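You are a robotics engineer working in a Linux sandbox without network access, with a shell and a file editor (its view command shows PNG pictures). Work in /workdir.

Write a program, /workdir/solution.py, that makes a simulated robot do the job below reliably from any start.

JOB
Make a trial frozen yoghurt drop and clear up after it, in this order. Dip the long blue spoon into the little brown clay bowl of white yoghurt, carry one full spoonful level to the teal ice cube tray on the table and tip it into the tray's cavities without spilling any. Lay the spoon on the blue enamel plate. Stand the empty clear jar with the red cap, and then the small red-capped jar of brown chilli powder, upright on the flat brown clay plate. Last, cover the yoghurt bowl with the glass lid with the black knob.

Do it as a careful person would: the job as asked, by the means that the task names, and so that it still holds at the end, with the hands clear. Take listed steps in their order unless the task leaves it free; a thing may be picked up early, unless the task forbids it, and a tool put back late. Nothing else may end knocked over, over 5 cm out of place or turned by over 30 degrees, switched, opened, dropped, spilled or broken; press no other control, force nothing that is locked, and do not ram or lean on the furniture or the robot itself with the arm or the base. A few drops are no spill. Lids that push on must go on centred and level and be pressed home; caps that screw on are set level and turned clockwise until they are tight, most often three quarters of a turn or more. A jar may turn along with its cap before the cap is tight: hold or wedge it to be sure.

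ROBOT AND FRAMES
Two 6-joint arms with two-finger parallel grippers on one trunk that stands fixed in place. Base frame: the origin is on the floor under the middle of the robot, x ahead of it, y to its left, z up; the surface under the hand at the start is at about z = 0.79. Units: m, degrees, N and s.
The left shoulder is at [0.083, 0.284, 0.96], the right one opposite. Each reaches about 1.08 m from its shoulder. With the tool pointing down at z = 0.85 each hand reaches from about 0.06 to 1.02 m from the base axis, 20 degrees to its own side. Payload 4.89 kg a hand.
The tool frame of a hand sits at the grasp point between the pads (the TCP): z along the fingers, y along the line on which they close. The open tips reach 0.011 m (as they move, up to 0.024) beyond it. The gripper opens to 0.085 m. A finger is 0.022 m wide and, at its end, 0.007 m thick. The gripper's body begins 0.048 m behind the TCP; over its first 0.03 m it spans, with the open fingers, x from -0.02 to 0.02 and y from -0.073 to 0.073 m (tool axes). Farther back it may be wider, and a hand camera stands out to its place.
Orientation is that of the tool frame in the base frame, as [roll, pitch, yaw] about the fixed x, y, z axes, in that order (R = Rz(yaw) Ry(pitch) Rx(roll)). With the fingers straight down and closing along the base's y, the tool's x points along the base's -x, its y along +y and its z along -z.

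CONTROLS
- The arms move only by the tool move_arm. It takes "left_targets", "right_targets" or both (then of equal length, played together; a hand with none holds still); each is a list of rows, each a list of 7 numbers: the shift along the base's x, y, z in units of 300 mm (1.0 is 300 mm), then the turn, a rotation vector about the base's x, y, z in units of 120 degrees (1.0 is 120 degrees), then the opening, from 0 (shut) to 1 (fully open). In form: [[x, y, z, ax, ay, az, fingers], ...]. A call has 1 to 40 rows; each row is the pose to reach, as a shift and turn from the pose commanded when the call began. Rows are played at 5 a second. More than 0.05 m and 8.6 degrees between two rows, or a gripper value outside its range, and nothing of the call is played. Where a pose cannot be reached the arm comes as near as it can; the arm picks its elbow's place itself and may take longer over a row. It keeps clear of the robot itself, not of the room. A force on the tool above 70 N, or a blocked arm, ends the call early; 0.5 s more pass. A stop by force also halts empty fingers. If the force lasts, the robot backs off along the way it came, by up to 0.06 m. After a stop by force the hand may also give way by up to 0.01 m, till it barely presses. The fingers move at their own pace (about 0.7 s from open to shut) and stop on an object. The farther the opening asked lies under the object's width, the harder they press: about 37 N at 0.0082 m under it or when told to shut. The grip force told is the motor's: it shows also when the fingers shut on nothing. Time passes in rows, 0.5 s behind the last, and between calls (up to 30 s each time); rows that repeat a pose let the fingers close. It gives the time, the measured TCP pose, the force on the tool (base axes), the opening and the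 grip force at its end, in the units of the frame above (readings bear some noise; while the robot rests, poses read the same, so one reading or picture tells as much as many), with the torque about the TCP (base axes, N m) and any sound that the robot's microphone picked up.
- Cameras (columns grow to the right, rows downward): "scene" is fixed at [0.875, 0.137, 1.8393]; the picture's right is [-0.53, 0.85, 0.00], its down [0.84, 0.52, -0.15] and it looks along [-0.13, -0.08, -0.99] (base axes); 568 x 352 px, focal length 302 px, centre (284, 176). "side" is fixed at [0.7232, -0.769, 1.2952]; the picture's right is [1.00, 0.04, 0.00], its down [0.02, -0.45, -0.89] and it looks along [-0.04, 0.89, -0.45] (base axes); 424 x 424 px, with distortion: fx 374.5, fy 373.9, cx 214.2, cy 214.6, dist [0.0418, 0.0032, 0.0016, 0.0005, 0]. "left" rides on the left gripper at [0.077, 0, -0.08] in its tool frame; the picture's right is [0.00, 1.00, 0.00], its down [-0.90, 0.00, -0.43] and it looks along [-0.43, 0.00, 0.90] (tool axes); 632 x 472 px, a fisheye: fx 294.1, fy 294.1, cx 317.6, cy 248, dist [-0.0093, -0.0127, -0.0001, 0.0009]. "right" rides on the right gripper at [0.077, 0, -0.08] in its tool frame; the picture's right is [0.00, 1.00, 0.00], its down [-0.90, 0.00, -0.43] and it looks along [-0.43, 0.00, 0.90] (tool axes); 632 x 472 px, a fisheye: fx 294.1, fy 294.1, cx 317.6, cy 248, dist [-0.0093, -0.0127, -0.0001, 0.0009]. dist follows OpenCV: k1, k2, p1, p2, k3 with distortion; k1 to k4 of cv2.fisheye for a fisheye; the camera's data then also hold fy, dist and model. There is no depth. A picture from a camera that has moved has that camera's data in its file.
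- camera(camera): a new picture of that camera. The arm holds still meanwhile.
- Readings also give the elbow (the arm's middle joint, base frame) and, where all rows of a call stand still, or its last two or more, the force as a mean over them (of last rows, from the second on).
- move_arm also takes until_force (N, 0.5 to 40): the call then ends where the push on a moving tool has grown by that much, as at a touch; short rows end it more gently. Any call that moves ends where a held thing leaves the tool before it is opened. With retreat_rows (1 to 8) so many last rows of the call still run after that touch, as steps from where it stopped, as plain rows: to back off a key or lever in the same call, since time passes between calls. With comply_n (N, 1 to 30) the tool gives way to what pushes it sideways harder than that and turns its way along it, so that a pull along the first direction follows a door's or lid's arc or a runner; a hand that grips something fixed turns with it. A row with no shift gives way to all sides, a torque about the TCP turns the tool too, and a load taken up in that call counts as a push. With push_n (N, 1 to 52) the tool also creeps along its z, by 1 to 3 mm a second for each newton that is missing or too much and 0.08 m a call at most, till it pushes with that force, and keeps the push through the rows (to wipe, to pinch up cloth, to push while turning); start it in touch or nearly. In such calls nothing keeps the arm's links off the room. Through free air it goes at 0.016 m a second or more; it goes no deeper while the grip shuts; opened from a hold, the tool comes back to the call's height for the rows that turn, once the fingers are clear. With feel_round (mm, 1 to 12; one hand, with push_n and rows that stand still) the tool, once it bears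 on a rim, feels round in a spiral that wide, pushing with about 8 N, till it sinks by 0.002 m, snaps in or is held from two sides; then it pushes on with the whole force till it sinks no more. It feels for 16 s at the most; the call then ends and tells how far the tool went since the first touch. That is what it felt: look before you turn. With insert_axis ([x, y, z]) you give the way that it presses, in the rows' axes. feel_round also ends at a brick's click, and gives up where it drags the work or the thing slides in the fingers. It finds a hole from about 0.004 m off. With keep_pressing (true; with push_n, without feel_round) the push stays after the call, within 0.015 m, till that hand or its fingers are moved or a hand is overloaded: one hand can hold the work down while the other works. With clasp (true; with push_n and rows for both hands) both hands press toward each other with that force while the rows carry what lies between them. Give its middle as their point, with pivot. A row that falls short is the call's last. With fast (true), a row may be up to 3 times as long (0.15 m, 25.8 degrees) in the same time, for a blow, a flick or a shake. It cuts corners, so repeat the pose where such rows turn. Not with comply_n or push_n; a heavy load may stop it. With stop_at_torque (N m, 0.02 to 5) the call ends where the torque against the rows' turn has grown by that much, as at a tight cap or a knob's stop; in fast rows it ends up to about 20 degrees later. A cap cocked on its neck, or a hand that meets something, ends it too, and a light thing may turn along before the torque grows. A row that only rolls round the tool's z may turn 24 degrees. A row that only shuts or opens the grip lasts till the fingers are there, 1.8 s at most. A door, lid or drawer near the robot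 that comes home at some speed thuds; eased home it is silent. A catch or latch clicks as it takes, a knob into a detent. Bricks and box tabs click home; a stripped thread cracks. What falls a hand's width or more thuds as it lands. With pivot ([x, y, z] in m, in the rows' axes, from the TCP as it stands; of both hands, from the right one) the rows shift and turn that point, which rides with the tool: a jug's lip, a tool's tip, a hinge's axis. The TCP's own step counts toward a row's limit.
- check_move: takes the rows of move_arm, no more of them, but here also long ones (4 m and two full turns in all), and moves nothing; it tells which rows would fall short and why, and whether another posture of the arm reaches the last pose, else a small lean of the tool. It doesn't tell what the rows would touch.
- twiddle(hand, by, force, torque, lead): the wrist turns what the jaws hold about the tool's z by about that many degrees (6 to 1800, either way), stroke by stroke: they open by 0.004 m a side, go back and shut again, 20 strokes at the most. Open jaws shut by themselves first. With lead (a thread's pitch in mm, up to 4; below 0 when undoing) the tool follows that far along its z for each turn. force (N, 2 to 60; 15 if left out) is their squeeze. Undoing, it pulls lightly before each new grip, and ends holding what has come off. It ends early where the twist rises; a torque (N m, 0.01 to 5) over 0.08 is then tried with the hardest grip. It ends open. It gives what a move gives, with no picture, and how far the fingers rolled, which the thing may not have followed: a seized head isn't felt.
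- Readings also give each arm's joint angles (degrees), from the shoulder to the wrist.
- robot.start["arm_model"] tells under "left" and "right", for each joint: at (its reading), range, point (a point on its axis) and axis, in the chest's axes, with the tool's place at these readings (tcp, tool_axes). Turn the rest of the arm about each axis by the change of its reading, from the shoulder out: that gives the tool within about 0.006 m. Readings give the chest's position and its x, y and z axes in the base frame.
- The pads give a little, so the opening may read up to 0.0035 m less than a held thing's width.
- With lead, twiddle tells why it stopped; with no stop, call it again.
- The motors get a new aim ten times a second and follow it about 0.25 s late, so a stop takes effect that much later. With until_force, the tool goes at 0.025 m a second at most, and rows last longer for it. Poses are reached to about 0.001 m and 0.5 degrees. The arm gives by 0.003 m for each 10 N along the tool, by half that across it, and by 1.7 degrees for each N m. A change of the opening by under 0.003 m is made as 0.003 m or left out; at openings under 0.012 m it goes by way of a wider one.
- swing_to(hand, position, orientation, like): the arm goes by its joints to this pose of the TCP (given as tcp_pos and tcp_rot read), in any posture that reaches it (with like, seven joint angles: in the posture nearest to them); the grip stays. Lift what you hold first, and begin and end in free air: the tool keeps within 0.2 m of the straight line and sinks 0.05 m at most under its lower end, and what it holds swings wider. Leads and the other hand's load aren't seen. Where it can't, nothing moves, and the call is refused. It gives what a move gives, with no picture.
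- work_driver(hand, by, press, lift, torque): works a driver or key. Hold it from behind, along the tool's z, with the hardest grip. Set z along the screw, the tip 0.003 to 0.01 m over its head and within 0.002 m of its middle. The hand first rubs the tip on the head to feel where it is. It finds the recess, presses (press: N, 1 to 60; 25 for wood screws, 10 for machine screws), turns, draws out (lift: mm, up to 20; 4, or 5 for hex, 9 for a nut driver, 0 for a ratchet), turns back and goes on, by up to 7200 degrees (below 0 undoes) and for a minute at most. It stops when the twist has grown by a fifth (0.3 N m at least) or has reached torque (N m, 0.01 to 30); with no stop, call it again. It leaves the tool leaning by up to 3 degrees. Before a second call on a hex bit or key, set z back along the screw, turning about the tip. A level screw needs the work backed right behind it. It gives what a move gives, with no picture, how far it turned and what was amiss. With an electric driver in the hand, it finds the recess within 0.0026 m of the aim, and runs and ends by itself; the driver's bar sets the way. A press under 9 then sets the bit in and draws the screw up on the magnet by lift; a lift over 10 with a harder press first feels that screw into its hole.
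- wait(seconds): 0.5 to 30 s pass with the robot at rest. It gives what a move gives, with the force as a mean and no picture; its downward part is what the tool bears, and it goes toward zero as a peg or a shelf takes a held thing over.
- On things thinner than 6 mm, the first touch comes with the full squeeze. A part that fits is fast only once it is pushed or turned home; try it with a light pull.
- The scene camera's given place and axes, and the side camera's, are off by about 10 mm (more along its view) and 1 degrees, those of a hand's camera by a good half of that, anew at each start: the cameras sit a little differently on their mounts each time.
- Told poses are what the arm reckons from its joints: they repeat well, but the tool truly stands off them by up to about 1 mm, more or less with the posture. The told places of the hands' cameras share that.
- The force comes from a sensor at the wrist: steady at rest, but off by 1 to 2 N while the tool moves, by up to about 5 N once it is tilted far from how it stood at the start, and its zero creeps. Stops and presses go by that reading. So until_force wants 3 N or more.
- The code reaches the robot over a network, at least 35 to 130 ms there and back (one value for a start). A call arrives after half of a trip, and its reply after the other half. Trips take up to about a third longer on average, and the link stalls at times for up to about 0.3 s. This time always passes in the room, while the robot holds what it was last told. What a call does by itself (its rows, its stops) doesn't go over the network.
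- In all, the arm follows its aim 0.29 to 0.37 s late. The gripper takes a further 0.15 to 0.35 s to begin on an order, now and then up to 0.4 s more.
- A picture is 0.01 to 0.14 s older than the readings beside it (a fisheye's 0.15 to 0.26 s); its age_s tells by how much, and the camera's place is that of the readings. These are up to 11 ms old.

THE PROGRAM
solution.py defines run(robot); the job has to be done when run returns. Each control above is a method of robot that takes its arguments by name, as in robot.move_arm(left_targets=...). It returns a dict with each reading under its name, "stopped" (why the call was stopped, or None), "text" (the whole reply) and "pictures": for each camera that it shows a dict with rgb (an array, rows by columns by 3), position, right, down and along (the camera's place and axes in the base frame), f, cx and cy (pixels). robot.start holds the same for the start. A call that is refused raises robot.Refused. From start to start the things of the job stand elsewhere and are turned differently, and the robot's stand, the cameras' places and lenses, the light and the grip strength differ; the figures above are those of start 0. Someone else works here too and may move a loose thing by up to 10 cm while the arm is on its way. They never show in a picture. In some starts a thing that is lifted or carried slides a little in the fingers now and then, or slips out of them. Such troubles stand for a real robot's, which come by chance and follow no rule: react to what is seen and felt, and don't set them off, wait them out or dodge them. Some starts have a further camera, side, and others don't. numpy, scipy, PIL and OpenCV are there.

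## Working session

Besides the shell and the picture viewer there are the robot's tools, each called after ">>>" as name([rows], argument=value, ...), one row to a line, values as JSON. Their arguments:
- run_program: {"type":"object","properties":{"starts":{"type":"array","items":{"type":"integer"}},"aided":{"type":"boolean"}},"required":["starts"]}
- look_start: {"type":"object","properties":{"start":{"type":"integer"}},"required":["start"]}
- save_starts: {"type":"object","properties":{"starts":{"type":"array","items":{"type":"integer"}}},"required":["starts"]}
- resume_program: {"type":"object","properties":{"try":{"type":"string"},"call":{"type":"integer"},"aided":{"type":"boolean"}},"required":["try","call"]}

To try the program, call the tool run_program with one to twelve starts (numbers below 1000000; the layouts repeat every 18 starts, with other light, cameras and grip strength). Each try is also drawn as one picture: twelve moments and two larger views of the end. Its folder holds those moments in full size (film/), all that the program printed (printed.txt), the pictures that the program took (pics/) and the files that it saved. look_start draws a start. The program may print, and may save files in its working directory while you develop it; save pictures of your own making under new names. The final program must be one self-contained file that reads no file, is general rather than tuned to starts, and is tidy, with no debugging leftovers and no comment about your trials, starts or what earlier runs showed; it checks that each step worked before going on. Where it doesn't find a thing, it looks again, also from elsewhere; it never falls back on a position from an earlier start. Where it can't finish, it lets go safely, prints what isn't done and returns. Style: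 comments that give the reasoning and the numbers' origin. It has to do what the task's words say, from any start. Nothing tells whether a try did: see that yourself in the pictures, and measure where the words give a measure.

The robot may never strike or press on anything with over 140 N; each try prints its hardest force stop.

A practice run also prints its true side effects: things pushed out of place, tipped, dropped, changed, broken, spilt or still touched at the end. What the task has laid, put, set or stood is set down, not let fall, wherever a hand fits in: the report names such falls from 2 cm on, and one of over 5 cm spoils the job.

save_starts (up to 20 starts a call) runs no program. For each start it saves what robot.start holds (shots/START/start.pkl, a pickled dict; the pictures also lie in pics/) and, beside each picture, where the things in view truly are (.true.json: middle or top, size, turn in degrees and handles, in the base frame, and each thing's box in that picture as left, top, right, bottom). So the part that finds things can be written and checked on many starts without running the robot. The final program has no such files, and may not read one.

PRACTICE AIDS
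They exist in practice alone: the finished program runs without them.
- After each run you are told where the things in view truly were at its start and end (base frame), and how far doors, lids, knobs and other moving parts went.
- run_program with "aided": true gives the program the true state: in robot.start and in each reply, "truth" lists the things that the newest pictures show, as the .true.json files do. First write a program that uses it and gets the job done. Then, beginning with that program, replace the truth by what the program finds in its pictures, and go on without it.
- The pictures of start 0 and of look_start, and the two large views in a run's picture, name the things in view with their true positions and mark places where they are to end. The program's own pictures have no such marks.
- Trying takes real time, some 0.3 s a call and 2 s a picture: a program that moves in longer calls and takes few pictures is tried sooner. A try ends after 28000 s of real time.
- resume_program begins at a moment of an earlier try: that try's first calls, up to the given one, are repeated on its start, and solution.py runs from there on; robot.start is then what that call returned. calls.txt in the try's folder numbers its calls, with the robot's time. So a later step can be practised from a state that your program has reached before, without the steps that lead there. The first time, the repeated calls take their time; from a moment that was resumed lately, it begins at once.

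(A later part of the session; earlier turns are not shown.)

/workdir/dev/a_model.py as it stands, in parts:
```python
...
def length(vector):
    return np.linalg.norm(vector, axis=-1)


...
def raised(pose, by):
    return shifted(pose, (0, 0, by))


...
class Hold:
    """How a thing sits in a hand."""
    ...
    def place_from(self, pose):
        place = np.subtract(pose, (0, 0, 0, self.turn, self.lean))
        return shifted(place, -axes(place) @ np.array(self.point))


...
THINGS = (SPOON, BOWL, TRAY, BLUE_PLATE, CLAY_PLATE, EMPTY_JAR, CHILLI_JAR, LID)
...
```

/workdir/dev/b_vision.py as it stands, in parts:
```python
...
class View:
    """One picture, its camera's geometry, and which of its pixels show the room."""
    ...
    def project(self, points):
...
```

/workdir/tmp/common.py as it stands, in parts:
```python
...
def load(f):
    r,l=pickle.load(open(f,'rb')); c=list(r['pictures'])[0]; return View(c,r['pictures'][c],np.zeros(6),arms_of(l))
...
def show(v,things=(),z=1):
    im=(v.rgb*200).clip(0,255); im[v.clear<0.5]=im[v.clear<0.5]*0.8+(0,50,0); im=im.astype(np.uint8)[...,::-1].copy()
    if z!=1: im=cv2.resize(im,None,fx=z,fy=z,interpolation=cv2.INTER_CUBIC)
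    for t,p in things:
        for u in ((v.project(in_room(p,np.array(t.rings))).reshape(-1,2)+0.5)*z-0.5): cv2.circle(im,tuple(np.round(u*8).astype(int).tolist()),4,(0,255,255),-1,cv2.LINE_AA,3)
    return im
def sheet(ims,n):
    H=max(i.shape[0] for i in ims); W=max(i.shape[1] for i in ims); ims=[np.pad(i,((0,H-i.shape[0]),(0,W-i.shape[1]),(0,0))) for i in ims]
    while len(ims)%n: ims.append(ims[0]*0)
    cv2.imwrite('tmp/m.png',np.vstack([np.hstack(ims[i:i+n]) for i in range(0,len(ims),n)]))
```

```bash
cd /workdir; cut -c1-230 runs/020_start0/printed.txt | head -170
```

```text
  t 4.0 left 16 [0.6002, 0.23, 1.0003] [179.8, 10.0, 74.8] F [-0.3, -0.2, -0.6] T [0.01, -0.01, 0.01] w 0.0851 0.1 
  t 4.0 right 16 [0.5996, -0.2298, 0.9999] [-179.8, 9.8, -75.0] F [0.0, 1.5, 0.9] T [-0.21, -0.01, 0.01] w 0.0851 0.1 
 look 1
  t 8.4 left 11 [0.6194, 0.2403, 1.0301] [-179.8, 20.0, 145.1] F [-0.7, -0.6, -1.4] T [0.02, -0.16, 0.02] w 0.0851 0.1 
  t 8.4 right 11 [0.6198, -0.2399, 1.0299] [179.7, 20.2, -145.0] F [0.0, 0.6, -0.2] T [-0.06, 0.02, -0.05] w 0.0851 0.0 
 look 2
  t 12.8 left 11 [0.5807, 0.2395, 0.9902] [-179.6, -20.1, -155.2] F [-0.7, -0.6, 1.0] T [0.13, -0.12, 0.0] w 0.0851 0.1 
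  t 12.8 right 11 [0.5805, -0.24, 0.99] [-179.6, -19.9, 154.7] F [0.2, 1.9, 1.3] T [-0.25, -0.04, 0.1] w 0.0851 0.0 
 look 3
  t 17.2 left 11 [0.5998, 0.27, 0.999] [179.9, 0.2, -84.7] F [0.3, -0.4, -0.5] T [0.04, 0.04, 0.0] w 0.0851 0.0 
  t 17.2 right 11 [0.6001, -0.2703, 0.9997] [179.7, -0.1, 85.1] F [0.4, 1.0, 0.2] T [-0.13, 0.07, -0.01] w 0.0851 0.0 
 look 4
  t 23.4 left 20 [0.4202, 0.5801, 1.0802] [179.8, 0.3, 139.8] F [1.1, -0.2, -0.2] T [0.02, 0.15, -0.01] w 0.0851 0.0 
  t 23.4 right 20 [0.4197, -0.5804, 1.0801] [-179.7, 0.0, -139.9] F [0.4, 1.3, 0.6] T [-0.15, 0.08, -0.01] w 0.0851 0.0 
 look 5
 look 6
   see spoon True [  0.7217  -0.1375   0.79   270.0062   0.    ] [0.98, 0.36, 0.97] err [1.7 1.5] yaw 0.0 tilt 0 z [0.79, 0.797]
   see yoghurt bowl True [0.7009 0.0793 0.79   0.     0.    ] [0.93, 0.2, 0.19] err [0.9 1.3] yaw -90.0 tilt 0 z [0.79, 0.831]
   see ice cube tray True [0.723  0.3185 0.79   0.2459 0.    ] [0.87, 0.59, 0.56] err [ 3.  -1.5] yaw 0.2 tilt 0 z [0.79, 0.822]
   see enamel plate True [ 0.9209 -0.0373  0.79    0.      0.    ] [0.99, 0.99, 0.99] err [ 2.9 -0.3] yaw -89.0 tilt 0 z [0.79, 0.811]
   see clay plate True [0.9733 0.2    0.79   0.     0.    ] [0.83, 0.87, 0.85] err [ 3.3 -0. ] yaw -90.0 tilt 0 z [0.79, 0.811]
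   see empty jar True [ 0.8816 -0.2424  0.79    0.      0.    ] [1.0, 0.29] err [ 1.6 -2.4] yaw -90.0 tilt 0 z [0.79, 0.919]
   see chilli jar True [0.9704 0.3913 0.79   0.     0.    ] [1.0, 0.28] err [0.4 1.3] yaw -90.0 tilt 0 z [0.79, 0.899]
   see glass lid True [ 0.4233  0.0614  0.79   50.      0.    ] [0.71, 0.93, 0.53] err [-0.7 -1.6] yaw -11.0 tilt 0 z [0.79, 0.853]
mounts {'left': array([ 0.0001,  0.0012, -0.0074, -0.0049,  0.0064, -0.0062]), 'right': array([-0.0004, -0.0018,  0.0074,  0.0009,  0.0051,  0.0101]), 'scene': array([ 0.0071, -0.0068,  0.0108, -0.0113,  0.0083, -0.0173])} cloth [
fetch spoon
pick spoon
 look 7
   see empty jar True [ 0.8815 -0.2424  0.79    0.      0.    ] [1.0] err [ 1.5 -2.4] yaw -90.0 tilt 0 z [0.79, 0.919]
   see chilli jar True [0.9704 0.3911 0.79   0.     0.    ] [1.0] err [0.4 1.1] yaw -90.0 tilt 0 z [0.79, 0.899]
   see spoon True [  0.7217  -0.1375   0.79   269.9918   0.    ] [0.98] err [1.7 1.5] yaw -0.0 tilt 0 z [0.79, 0.797]
  t 46.2 left 23 [0.7219, -0.0377, 0.8841] [-180.0, 0.0, 90.0] F [0.2, -0.5, -0.8] T [0.08, 0.05, 0.0] w 0.0452 0.0 
 look 8
   see empty jar True [ 0.8816 -0.2425  0.79    0.      0.    ] [1.0] err [ 1.6 -2.5] yaw -90.0 tilt 0 z [0.79, 0.919]
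   see chilli jar True [0.9704 0.3912 0.79   0.     0.    ] [1.0] err [0.4 1.2] yaw -90.0 tilt 0 z [0.79, 0.899]
   see spoon True [  0.7198  -0.1393   0.79   270.1974   0.    ] [0.99] err [-0.2 -0.3] yaw 0.2 tilt 0 z [0.79, 0.797]
close_on left
  t 48.9 left 1 [0.7194, -0.0393, 0.8687] [-180.0, 0.0, 90.0] F [0.8, -0.6, -0.8] T [0.07, 0.13, 0.01] w 0.0452 0.0 
  t 51.7 left 10 [0.7189, -0.0393, 0.819] [-180.0, -0.1, 90.5] F [0.5, -0.8, -0.6] T [0.12, 0.06, 0.0] w 0.0452 0.1 
 look 9
   see empty jar True [ 0.8816 -0.2425  0.79    0.      0.    ] [1.0] err [ 1.6 -2.5] yaw -90.0 tilt 0 z [0.79, 0.919]
   see chilli jar True [0.9704 0.3912 0.79   0.     0.    ] [1.0] err [0.4 1.2] yaw -90.0 tilt 0 z [0.79, 0.899]
   see spoon True [  0.7202  -0.138    0.79   270.4837   0.    ] [0.97] err [0.2 1. ] yaw 0.5 tilt 0 z [0.79, 0.797]
  t 55.7 left 11 [0.72, -0.0386, 0.8106] [-179.9, 0.0, 90.5] F [-0.4, -0.5, 0.7] T [0.04, -0.09, 0.0] w 0.0452 0.1 stopped in row 9 (left hand): the force on the tool changed by as much as was asked; the commanded pose now lies on
  t 56.7 left 1 [0.7194, -0.0402, 0.8136] [180.0, 0.0, 90.0] F [0.5, -0.2, -0.5] T [0.03, 0.08, -0.02] w 0.0452 0.0 
  t 58.7 left 2 [0.7194, -0.0402, 0.8137] [-179.9, 0.0, 90.0] F [0.4, -0.2, -0.2] T [-0.11, 0.13, -0.08] w 0.0182 36.4 
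  t 60.3 left 4 [0.7191, -0.0398, 0.8535] [-179.9, -0.2, 90.0] F [0.7, -0.3, -0.8] T [0.14, 0.1, -0.02] w 0.0182 37.1 
 look 10
   see empty jar True [ 0.8816 -0.2425  0.79    0.      0.    ] [1.0] err [ 1.6 -2.5] yaw -90.0 tilt 0 z [0.79, 0.919]
   see chilli jar True [0.9706 0.3912 0.79   0.     0.    ] [1.0] err [0.6 1.2] yaw -90.0 tilt 0 z [0.79, 0.899]
   see yoghurt bowl True [0.6991 0.0789 0.79   0.     0.    ] [1.0] err [-0.9  0.9] yaw -90.0 tilt 0 z [0.79, 0.831]
   see ice cube tray True [0.7204 0.3198 0.79   0.0543 0.    ] [1.0] err [ 0.4 -0.2] yaw 0.1 tilt 0 z [0.79, 0.822]
scoop left
  t 65.2 left 12 [0.631, 0.2652, 0.8815] [179.9, 0.0, 109.8] F [0.8, -0.2, -1.3] T [0.13, 0.14, 0.0] w 0.0182 37.3 
watch left
  t 70.3 right 21 [0.6179, 0.0371, 0.9273] [179.8, 20.0, -160.2] F [0.4, 1.2, -0.3] T [-0.1, 0.08, -0.04] w 0.0851 0.0 
 look 11
   see empty jar True [ 0.8815 -0.2426  0.79    0.      0.    ] [1.0] err [ 1.5 -2.6] yaw -90.0 tilt 0 z [0.79, 0.919]
   see chilli jar True [0.9706 0.3913 0.79   0.     0.    ] [0.86] err [0.6 1.3] yaw -90.0 tilt 0 z [0.79, 0.899]
   see yoghurt bowl True [0.7015 0.0781 0.79   0.     0.    ] [0.86] err [1.5 0.1] yaw -90.0 tilt 0 z [0.79, 0.831]
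   held (np.float64(-0.09913402821856779), 0, 0.0238) -0.7835740751578442 [  0.6649   0.1715   0.8591 -70.2002   0.6836] [0.95] ([0.665, 0.173, 0.861], -70.0, 0, [0.858, 0.865])
  t 73.8 left 5 [0.6344, 0.2626, 0.9808] [179.8, -31.5, 110.1] F [3.3, 0.6, -1.3] T [0.04, 0.41, 0.25] w 0.0182 36.7 
 look 12
   see empty jar True [ 0.8815 -0.2425  0.79    0.      0.    ] [1.0] err [ 1.5 -2.5] yaw -90.0 tilt 0 z [0.79, 0.919]
   see chilli jar True [0.9706 0.3913 0.79   0.     0.    ] [0.83] err [0.6 1.3] yaw -90.0 tilt 0 z [0.79, 0.899]
   see yoghurt bowl True [0.7019 0.0778 0.79   0.     0.    ] [0.88] err [ 1.9 -0.2] yaw -90.0 tilt 0 z [0.79, 0.831]
   held (np.float64(-0.09608964262686946), 0, 0.0238) -0.8287010332870877 [  0.6585   0.1964   0.9114 -70.0045 -30.6715] [0.86] ([0.66, 0.195, 0.912], -70.0, 31, [0.836, 0.987])
  t 78.4 left 11 [0.6356, 0.2613, 0.8813] [179.9, -1.0, 110.0] F [0.6, -0.4, -1.7] T [0.2, 0.14, -0.02] w 0.0182 37.0 
 look 13
   see empty jar True [ 0.8815 -0.2426  0.79    0.      0.    ] [1.0] err [ 1.5 -2.6] yaw -90.0 tilt 0 z [0.79, 0.919]
   see chilli jar True [0.9705 0.3913 0.79   0.     0.    ] [0.85] err [0.5 1.3] yaw -90.0 tilt 0 z [0.79, 0.899]
   see ice cube tray True [0.7229 0.3193 0.79   0.1681 0.    ] [0.83] err [ 2.9 -0.7] yaw 0.2 tilt 0 z [0.79, 0.822]
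   held (np.float64(-0.09918059440902562), 0, 0.0238) -1.2006969941669785 [  0.6695   0.1679   0.8578 -70.0017   0.2007] [0.77, 0.76, 0.75, 0.76, 0.76, 0.76, 0.74, 0.77, 0.75, 0.0, 0.77, 0.69, 0.78, 0.77, 0.0] ([0.669, 0.169, 0.86
   load 0.034
carry_and_tip left
  t 83.8 left 13 [0.498, 0.513, 0.8778] [-179.9, -1.1, 125.0] F [0.6, -0.4, -1.8] T [0.19, 0.16, 0.0] w 0.0182 37.0 
watch left
  t 86.4 right 9 [0.5564, 0.1725, 0.9246] [180.0, 20.0, -110.1] F [0.3, 1.0, 0.5] T [-0.12, 0.07, 0.02] w 0.0851 0.0 
 look 14
   see empty jar True [ 0.8815 -0.2424  0.79    0.      0.    ] [1.0] err [ 1.5 -2.4] yaw -90.0 tilt 0 z [0.79, 0.919]
   see chilli jar True [0.9704 0.3911 0.79   0.     0.    ] [1.0] err [0.4 1.1] yaw -90.0 tilt 0 z [0.79, 0.899]
   see ice cube tray True [0.7248 0.3198 0.79   0.3131 0.    ] [0.77, 0.78, 0.52, 0.49, 0.77, 0.46, 0.41] err [ 4.8 -0.2] yaw 0.3 tilt 0 z [0.79, 0.822]
   held (np.float64(-0.0995709330179759), 0, 0.0238) -1.1192670361348485 [  0.555    0.4315   0.8537 -54.9962   0.0193] [0.61, 0.62, 0.6, 0.41, 0.32, 0.6, 0.5, 0.57, 0.0, 0.0, 0.59, 0.51, 0.53, 0.13, 0.33] ([0.554, 0.433, 0.856], 
  t 97.7 left 29 [0.6427, 0.3118, 1.0721] [-177.4, -89.2, 122.2] F [6.4, 2.4, 0.8] T [-0.27, -0.23, 0.91] w 0.0182 37.4 
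  t 101.7 left 16 [0.5, 0.5143, 0.8783] [-179.8, -1.2, 125.2] F [0.4, -0.1, -1.2] T [0.08, 0.11, 0.0] w 0.0182 36.9 
 look 15
   see empty jar True [ 0.8814 -0.2424  0.79    0.      0.    ] [1.0] err [ 1.4 -2.4] yaw -90.0 tilt 0 z [0.79, 0.919]
   see chilli jar True [0.9705 0.3911 0.79   0.     0.    ] [1.0] err [0.5 1.1] yaw -90.0 tilt 0 z [0.79, 0.899]
   see ice cube tray True [0.7248 0.3198 0.79   0.4016 0.    ] [0.8, 0.8, 0.53, 0.45, 0.8, 0.47, 0.44] err [ 4.8 -0.2] yaw 0.4 tilt 0 z [0.79, 0.822]
   held (np.float64(-0.09933343277691173), 0, 0.0238) -0.8877819126817801 [  0.5572   0.4332   0.8538 -54.7958  -0.3122] [0.77, 0.76, 0.77, 0.35, 0.36, 0.77, 0.18, 0.75, 0.34, 0.0, 0.76, 0.66, 0.7, 0.34, 0.34] ([0.557, 0.435, 0.85
   load 0.002
 look 16
   see empty jar True [ 0.8816 -0.2425  0.79    0.      0.    ] [1.0] err [ 1.6 -2.5] yaw -90.0 tilt 0 z [0.79, 0.919]
   see chilli jar True [0.9703 0.3912 0.79   0.     0.    ] [1.0] err [0.3 1.2] yaw -90.0 tilt 0 z [0.79, 0.899]
   see enamel plate True [ 0.9209 -0.0382  0.79    0.      0.    ] [1.0] err [ 2.9 -1.2] yaw -89.0 tilt 0 z [0.79, 0.811]
fetch spoon
  t 113.6 right 24 [0.4195, -0.5802, 1.0797] [179.9, 0.2, -139.6] F [0.7, 0.8, 0.3] T [-0.06, 0.15, 0.01] w 0.0851 0.0 
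put left enamel plate
  t 119.4 left 25 [0.7856, -0.0017, 0.873] [-179.9, -0.8, 164.8] F [0.2, -0.8, -1.1] T [0.12, 0.12, -0.02] w 0.0182 36.8 
 look 17
   see empty jar True [ 0.8815 -0.2425  0.79    0.      0.    ] [1.0] err [ 1.5 -2.5] yaw -90.0 tilt 0 z [0.79, 0.919]
   see chilli jar True [0.9705 0.3912 0.79   0.     0.    ] [1.0] err [0.5 1.2] yaw -90.0 tilt 0 z [0.79, 0.899]
   see enamel plate True [ 0.9211 -0.0379  0.79    0.      0.    ] [0.86] err [ 3.1 -0.9] yaw -89.0 tilt 0 z [0.79, 0.811]
  t 122.0 left 1 [0.7864, -0.0017, 0.8589] [179.8, -0.8, 165.2] F [0.4, -0.1, -1.4] T [0.03, 0.15, 0.0] w 0.0182 36.6 
  t 123.8 left 5 [0.7866, -0.0023, 0.8421] [179.9, -0.9, 165.0] F [0.6, -0.4, -0.8] T [0.08, 0.17, 0.0] w 0.0182 36.4 
  t 126.0 left 16 [0.7865, -0.0022, 0.8351] [179.9, -0.7, 165.0] F [0.1, -0.4, -0.6] T [0.07, 0.07, 0.0] w 0.0182 36.8 stopped in row 8 (left hand): the force on the tool changed by as much as was asked; the commanded pose now lie
let_go left
  t 127.8 left 2 [0.7867, -0.0022, 0.835] [-179.7, -1.0, 165.0] F [0.0, -0.5, -0.2] T [0.09, 0.0, 0.0] w 0.0448 0.2 
  t 129.6 left 5 [0.787, -0.0018, 0.9052] [179.9, -0.6, 165.0] F [0.7, -0.2, -0.7] T [0.02, 0.09, -0.02] w 0.0448 0.0 
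 look 18
   see empty jar True [ 0.8816 -0.2426  0.79    0.      0.    ] [1.0] err [ 1.6 -2.6] yaw -90.0 tilt 0 z [0.79, 0.919]
   see chilli jar True [0.9704 0.3913 0.79   0.     0.    ] [1.0] err [0.4 1.3] yaw -90.0 tilt 0 z [0.79, 0.899]
   see clay plate True [0.9718 0.2016 0.79   0.     0.    ] [0.83] err [1.8 1.6] yaw -90.0 tilt 0 z [0.79, 0.811]
fetch empty jar
pick empty jar
 look 19
   see empty jar True [ 0.8816 -0.2426  0.79    0.      0.    ] [1.0] err [ 1.6 -2.6] yaw -90.0 tilt 0 z [0.79, 0.919]
   see chilli jar True [0.9705 0.391  0.79   0.     0.    ] [1.0] err [0.5 1. ] yaw -90.0 tilt 0 z [0.79, 0.899]
   see empty jar True [ 0.8817 -0.2426  0.79    0.      0.    ] [1.0] err [ 1.7 -2.6] yaw -90.0 tilt 0 z [0.79, 0.919]
  t 136.1 left 12 [0.8436, -0.2112, 0.9724] [180.0, 45.0, 140.0] F [-1.0, 0.0, -1.7] T [-0.13, -0.24, -0.01] w 0.0847 0.0 
 look 20
   see chilli jar True [0.9704 0.3911 0.79   0.     0.    ] [1.0] err [0.4 1.1] yaw -90.0 tilt 0 z [0.79, 0.899]
   see empty jar True [ 0.8806 -0.2407  0.79    0.      0.    ] [0.89] err [ 0.6 -0.7] yaw -90.0 tilt 0 z [0.79, 0.919]
close_on left
  t 138.6 left 1 [0.8505, -0.2161, 0.9612] [180.0, 45.0, 140.0] F [-1.2, 0.2, -1.7] T [-0.15, -0.25, -0.01] w 0.0847 0.1 
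  t 141.6 left 11 [0.881, -0.2407, 0.9239] [180.0, 45.0, 140.0] F [-1.6, 0.2, -1.7] T [-0.16, -0.29, 0.01] w 0.0847 0.1 
 look 21
   see chilli jar True [0.9705 0.3911 0.79   0.     0.    ] [1.0] err [0.5 1.1] yaw -90.0 tilt 0 z [0.79, 0.899]
   see empty jar False [ 0.8806 -0.2407  0.79    0.      0.    ] [0.36, 0.38, 0.29, 0.25, 0.26] err [ 0.6 -0.7] yaw -90.0 tilt 0 z [0.79, 0.919]
  t 145.1 left 5 [0.8431, -0.2084, 0.972] [180.0, 45.1, 140.0] F [-1.6, -0.5, -2.0] T [-0.1, -0.31, 0.05] w 0.0847 0.1 
 look 22
   see empty jar True [ 0.8808 -0.2408  0.79    0.      0.    ] [0.86] err [ 0.8 -0.8] yaw -90.0 tilt 0 z [0.79, 0.919]
   see chilli jar True [0.9704 0.3912 0.79   0.     0.    ] [1.0] err [0.4 1.2] yaw -90.0 tilt 0 z [0.79, 0.899]
   see empty jar True [ 0.8808 -0.2408  0.79    0.      0.    ] [0.86] err [ 0.8 -0.8] yaw -90.0 tilt 0 z [0.79, 0.919]
  t 147.9 left 2 [0.842, -0.209, 0.9729] [180.0, 45.0, 140.0] F [-1.0, 0.6, -1.9] T [-0.21, -0.25, -0.07] w 0.0847 0.0 
 look 23
   see chilli jar True [0.9704 0.3911 0.79   0.     0.    ] [1.0] err [0.4 1.1] yaw -90.0 tilt 0 z [0.79, 0.899]
   see empty jar True [ 0.8805 -0.241   0.79    0.      0.    ] [0.89] err [ 0.5 -1. ] yaw -90.0 tilt 0 z [0.79, 0.919]
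close_on left
  t 150.5 left 1 [0.8511, -0.2164, 0.9615] [-180.0, 44.9, 140.0] F [-1.5, 0.0, -1.9] T [-0.14, -0.3, 0.03] w 0.0847 0.0 
  t 153.5 left 11 [0.8805, -0.2408, 0.9232] [180.0, 45.0, 140.0] F [-1.6, 0.0, -1.7] T [-0.15, -0.31, 0.03] w 0.0847 0.1 
 look 24
   see chilli jar True [0.9704 0.3912 0.79   0.     0.    ] [1.0] err [0.4 1.2] yaw -90.0 tilt 0 z [0.79, 0.899]
   see empty jar True [ 0.8514 -0.2352  0.79    0.      0.    ] [0.33, 0.34, 0.31, 0.5] err [-28.6   4.8] yaw -90.0 tilt 0 z [0.79, 0.919]
  t 157.0 left 5 [0.842, -0.2094, 0.9729] [180.0, 45.1, 140.0] F [-1.9, -0.4, -2.3] T [-0.14, -0.39, 0.07] w 0.0847 0.2 
 look 25
   see empty jar True [ 0.8806 -0.2409  0.79    0.      0.    ] [0.92] err [ 0.6 -0.9] yaw -90.0 tilt 0 z [0.79, 0.919]
   see chilli jar True [0.9705 0.3911 0.79   0.     0.    ] [1.0] err [0.5 1.1] yaw -90.0 tilt 0 z [0.79, 0.899]
   see empty jar True [ 0.8807 -0.2409  0.79    0.      0.    ] [0.92] err [ 0.7 -0.9] yaw -90.0 tilt 0 z [0.79, 0.919]
  t 159.8 left 2 [0.843, -0.209, 0.9726] [-180.0, 45.0, 140.0] F [-1.4, 0.0, -2.2] T [-0.17, -0.33, 0.0] w 0.0847 0.1 
 look 26
   see chilli jar True [0.9704 0.3911 0.79   0.     0.    ] [1.0] err [0.4 1.1] yaw -90.0 tilt 0 z [0.79, 0.899]
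   see empty jar True [ 0.8806 -0.2413  0.79    0.      0.    ] [0.84] err [ 0.6 -1.3] yaw -90.0 tilt 0 z [0.79, 0.919]
close_on left
  t 162.3 left 1 [0.8505, -0.2162, 0.9612] [-180.0, 44.9, 140.0] F [-1.8, 0.0, -1.5] T [-0.13, -0.29, 0.05] w 0.0847 0.1 
  t 165.3 left 11 [0.8811, -0.2413, 0.9228] [-180.0, 45.0, 140.0] F [-1.5, 0.0, -1.4] T [-0.13, -0.27, 0.02] w 0.0847 0.1 
 look 27
   see chilli jar True [0.9705 0.3911 0.79   0.     0.    ] [1.0] err [0.5 1.1] yaw -90.0 tilt 0 z [0.79, 0.899]
   see empty jar False [ 0.8806 -0.2413  0.79    0.      0.    ] [0.38, 0.38, 0.29, 0.38, 0.47] err [ 0.6 -1.3] yaw -90.0 tilt 0 z [0.79, 0.919]
  t 168.8 left 5 [0.8426, -0.2094, 0.9726] [180.0, 45.1, 140.0] F [-1.5, -0.2, -2.4] T [-0.16, -0.34, 0.02] w 0.0847 0.0 
 look 28
   see empty jar True [ 0.8805 -0.241   0.79    0.      0.    ] [0.97] err [ 0.5 -1. ] yaw -90.0 tilt 0 z [0.79, 0.919]
   see chilli jar True [0.9704 0.3912 0.79   0.     0.    ] [1.0] err [0.4 1.2] yaw -90.0 tilt 0 z [0.79, 0.899]
   see empty jar True [ 0.8804 -0.241   0.79    0.      0.    ] [0.98] err [ 0.4 -1. ] yaw -90.0 tilt 0 z [0.79, 0.919]
  t 171.7 left 2 [0.8427, -0.2095, 0.9725] [-180.0, 45.0, 140.0] F [-1.6, -0.2, -2.4] T [-0.16, -0.36, 0.04] w 0.0847 0.1 
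 look 29
   see chilli jar True [0.9704 0.3911 0.79   0.     0.    ] [1.0] err [0.4 1.1] yaw -90.0 tilt 0 z [0.79, 0.899]
   see empty jar True [ 0.8806 -0.2408  0.79    0.      0.    ] [0.95] err [ 0.6 -0.8] yaw -90.0 tilt 0 z [0.79, 0.919]
close_on left
  t 174.2 left 1 [0.8502, -0.2158, 0.9622] [-180.0, 44.9, 140.0] F [-1.1, -0.3, -2.0] T [-0.15, -0.27, 0.03] w 0.0847 0.0 
```

View /workdir/runs/020_start0/film.png

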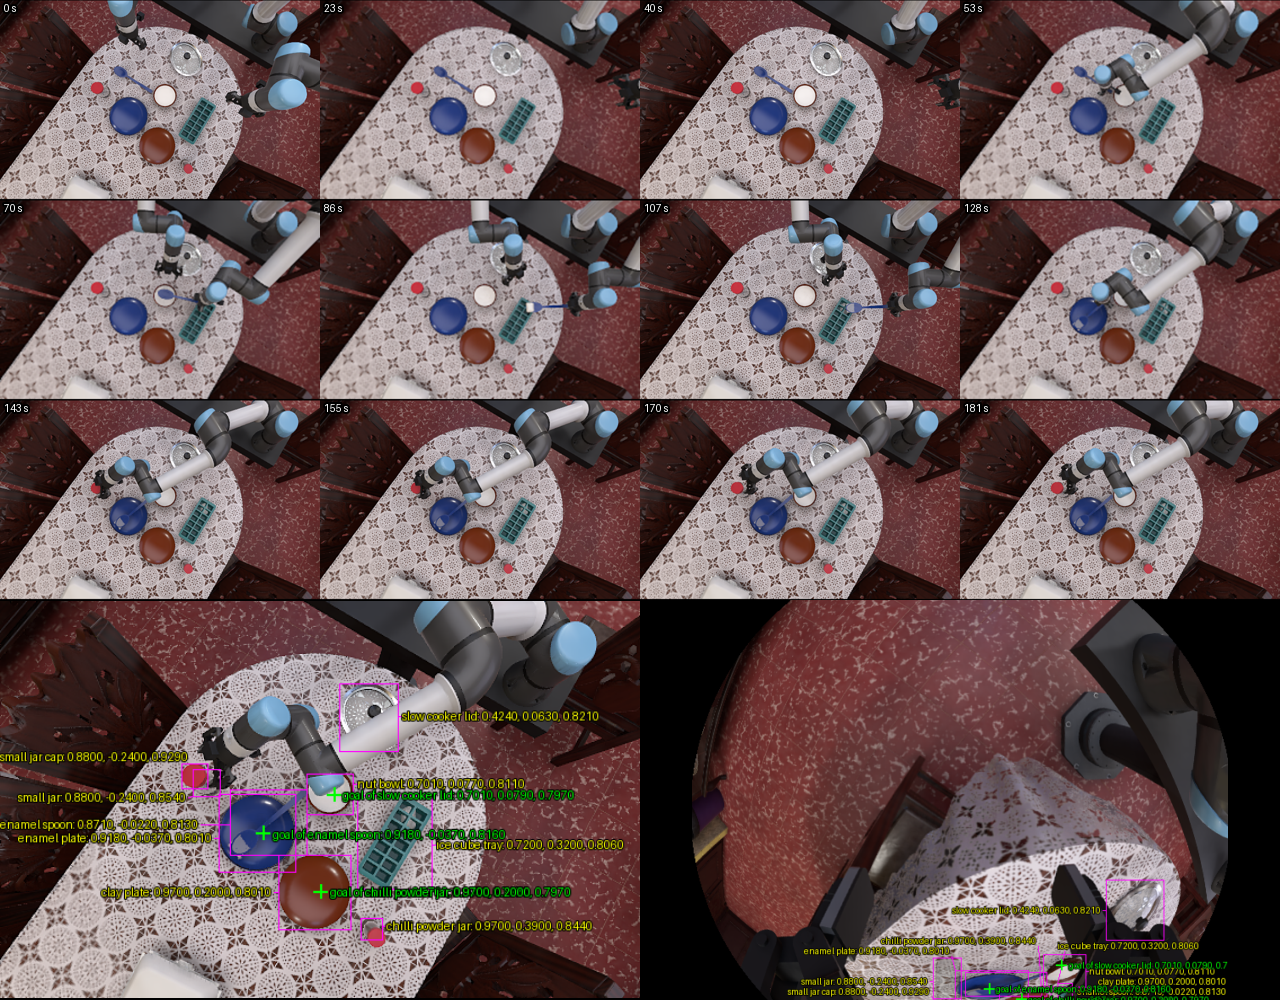

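```bash
cd /workdir; cat >> tmp/common.py <<'E'
BYNAME={t.name:t for t in THINGS}
def look(run,n):
    d=pickle.load(open(glob.glob(f'runs/{run}*/v{n:03d}.pkl')[0],'rb'))
    d['views']={c:View(c,p,d['mounts'][c],d['arms']) for c,p in d['pics'].items()}
    d['P']={BYNAME[k]:p for k,p in d['places'].items() if k in BYNAME}
    d['H']={h:Hold(BYNAME[o[0]],*o[1:]) for h,o in d['holds'].items()}
    d['all']=list(d['P'].items())+[(o.thing,o.place_from(d['arms'][h][0])) for h,o in d['H'].items()]
    return d
E
cat > tmp/v.py <<'E'
exec(open('tmp/common.py').read())
import sys
ims=[]
for a in sys.argv[2:]:
    n,c=a.split(':'); d=look(sys.argv[1],int(n))
    for k in c.lower():
        v=d['views'][{'l':'left','r':'right','s':'scene'}[k]]; ims.append(show(v,d['all']) if c.islower() else np.ascontiguousarray(d['pics'][v.camera]['rgb'][...,::-1]).astype(np.uint8))
sheet(ims,2 if len(ims)<5 else 3)
E
python tmp/v.py 020 20:l 21:ls 13:r 14:r 15:r; ls runs/020_start0 | head -5; du -sh runs/020_start0; df -h . | tail -1
```

```text
calls.txt
film
film.png
pics
printed.txt
112M	runs/020_start0
/dev/vda        252G  1.9G   80G   3% /
```

View /workdir/tmp/m.png

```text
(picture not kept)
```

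```bash
cd /workdir; cat > tmp/t3.py <<'E'
exec(open('tmp/common.py').read())
d=look('020',21); v=d['views']['left']
for name,(x,y) in dict(cap=(315,345),cap2=(250,345),cap3=(390,345),chair=(150,280),chair2=(320,400),chair3=(200,260),chair4=(100,220)).items():
    p=v.rgb[y-3:y+4,x-3:x+4].reshape(-1,3); print(name,p.mean(0),p.std(0))
d=look('020',20); v=d['views']['left']
for name,(x,y) in dict(cap=(315,240),top=(315,275),chair=(320,330),chair2=(320,400)).items():
    p=v.rgb[y-3:y+4,x-3:x+4].reshape(-1,3); print(name,p.mean(0),p.std(0))
d=look('020',14); v=d['views']['right']
for name,(x,y) in dict(side=(250,300),side2=(300,287),top=(300,302),clay=(60,290),bowl=(100,232)).items():
    p=v.rgb[y-1:y+2,x-1:x+2].reshape(-1,3); print(name,p.mean(0),p.std(0))
v=d['views']['scene']
for name,(x,y) in dict(floor=(500,220),floor2=(120,30),cap=(173,155)).items():
    p=v.rgb[y-3:y+4,x-3:x+4].reshape(-1,3); print(name,np.median(p,0),p.std(0))
E
python tmp/t3.py; python tmp/v.py 020 13:LR 14:LR 15:LR
```

```text
cap [0.4549 0.101  0.1382] [0.0145 0.017  0.0163]
cap2 [0.4097 0.0433 0.0921] [0.0132 0.0161 0.0183]
cap3 [0.3577 0.0857 0.103 ] [0.0148 0.0193 0.0152]
chair [0.1969 0.184  0.168 ] [0.1066 0.1107 0.1119]
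chair2 [0.3327 0.1899 0.1513] [0.0238 0.0314 0.0504]
chair3 [0.1504 0.0766 0.0662] [0.0167 0.0147 0.014 ]
chair4 [0.1735 0.085  0.068 ] [0.0252 0.0218 0.0136]
cap [0.5997 0.1608 0.203 ] [0.0166 0.0137 0.0169]
top [0.9615 0.231  0.245 ] [0.0126 0.0174 0.0135]
chair [0.2185 0.1074 0.0889] [0.0458 0.038  0.038 ]
chair2 [0.7098 0.6218 0.3006] [0.1129 0.1316 0.0594]
side [0.1612 0.2392 0.2365] [0.0067 0.0061 0.0077]
side2 [0.1373 0.2137 0.2167] [0.0057 0.0081 0.0118]
top [0.1716 0.3639 0.385 ] [0.0778 0.1075 0.0999]
clay [0.6351 0.3373 0.154 ] [0.007  0.0056 0.0049]
bowl [0.4374 0.2012 0.1034] [0.0148 0.0093 0.0049]
floor [0.5561 0.3743 0.3744] [0.0928 0.1115 0.1026]
floor2 [0.5241 0.2567 0.2615] [0.0688 0.0925 0.0845]
cap [1.0321 0.2888 0.359 ] [0.0085 0.0103 0.0095]
```

View /workdir/tmp/m.png

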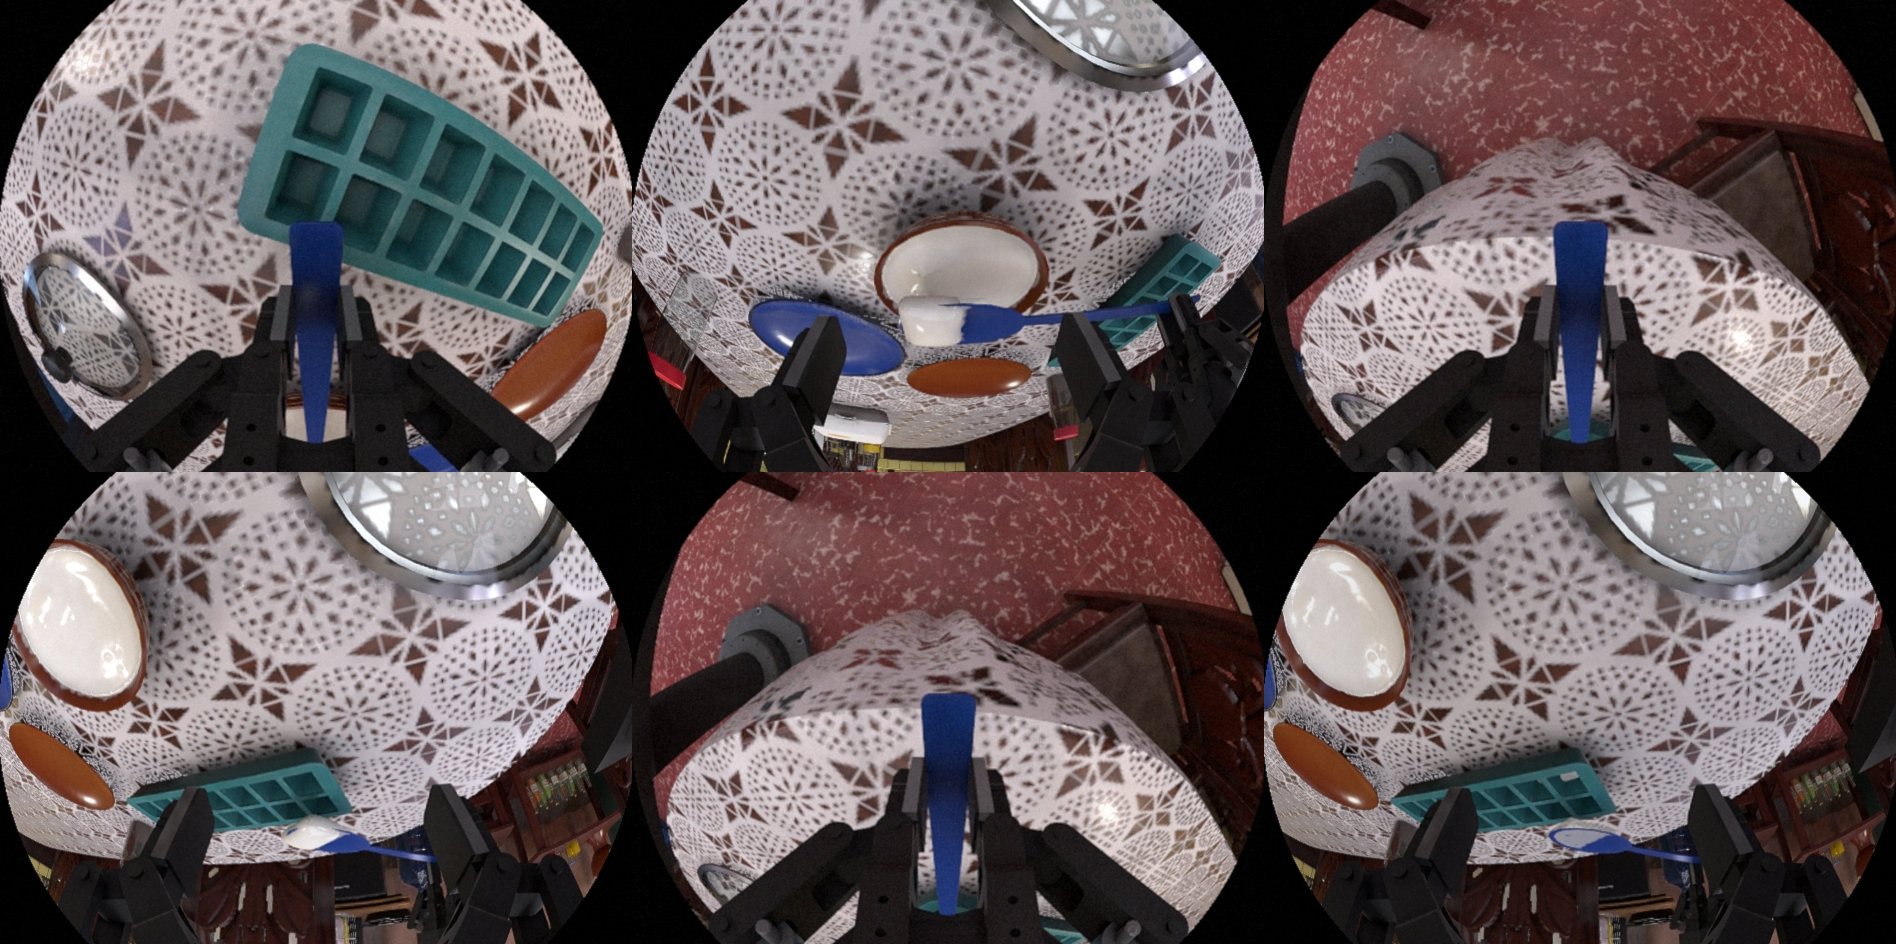

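```bash
cd /workdir; cat > tmp/z.py <<'E'
# zoom: z.py run thing half n:cam ...
exec(open('tmp/common.py').read())
import sys
ims=[]
for a in sys.argv[4:]:
    n,c=a.split(':'); d=look(sys.argv[1],int(n))
    try: pt=np.array(eval(sys.argv[2]),float)
    except Exception: pt=raised(dict(d['all'])[eval(sys.argv[2])],0.03)[:3]
    for k in c:
        v=d['views'][{'l':'left','r':'right','s':'scene'}[k]]; u=v.project(pt); r=float(sys.argv[3])*v.focal[0]/length(pt-v.position); z=300/r
        ims.append(cv2.warpAffine(np.ascontiguousarray(d['pics'][v.camera]['rgb'][...,::-1]).astype(np.uint8),np.array([[z,0,300-z*u[0]],[0,z,300-z*u[1]]]),(600,600),flags=cv2.INTER_CUBIC))
sheet(ims,min(3,len(ims)))
E
python tmp/z.py 020 "(0.64,0.32,0.82)" 0.1 14:rs 15:rs 17:s 18:s
```

```text
(no output)
```

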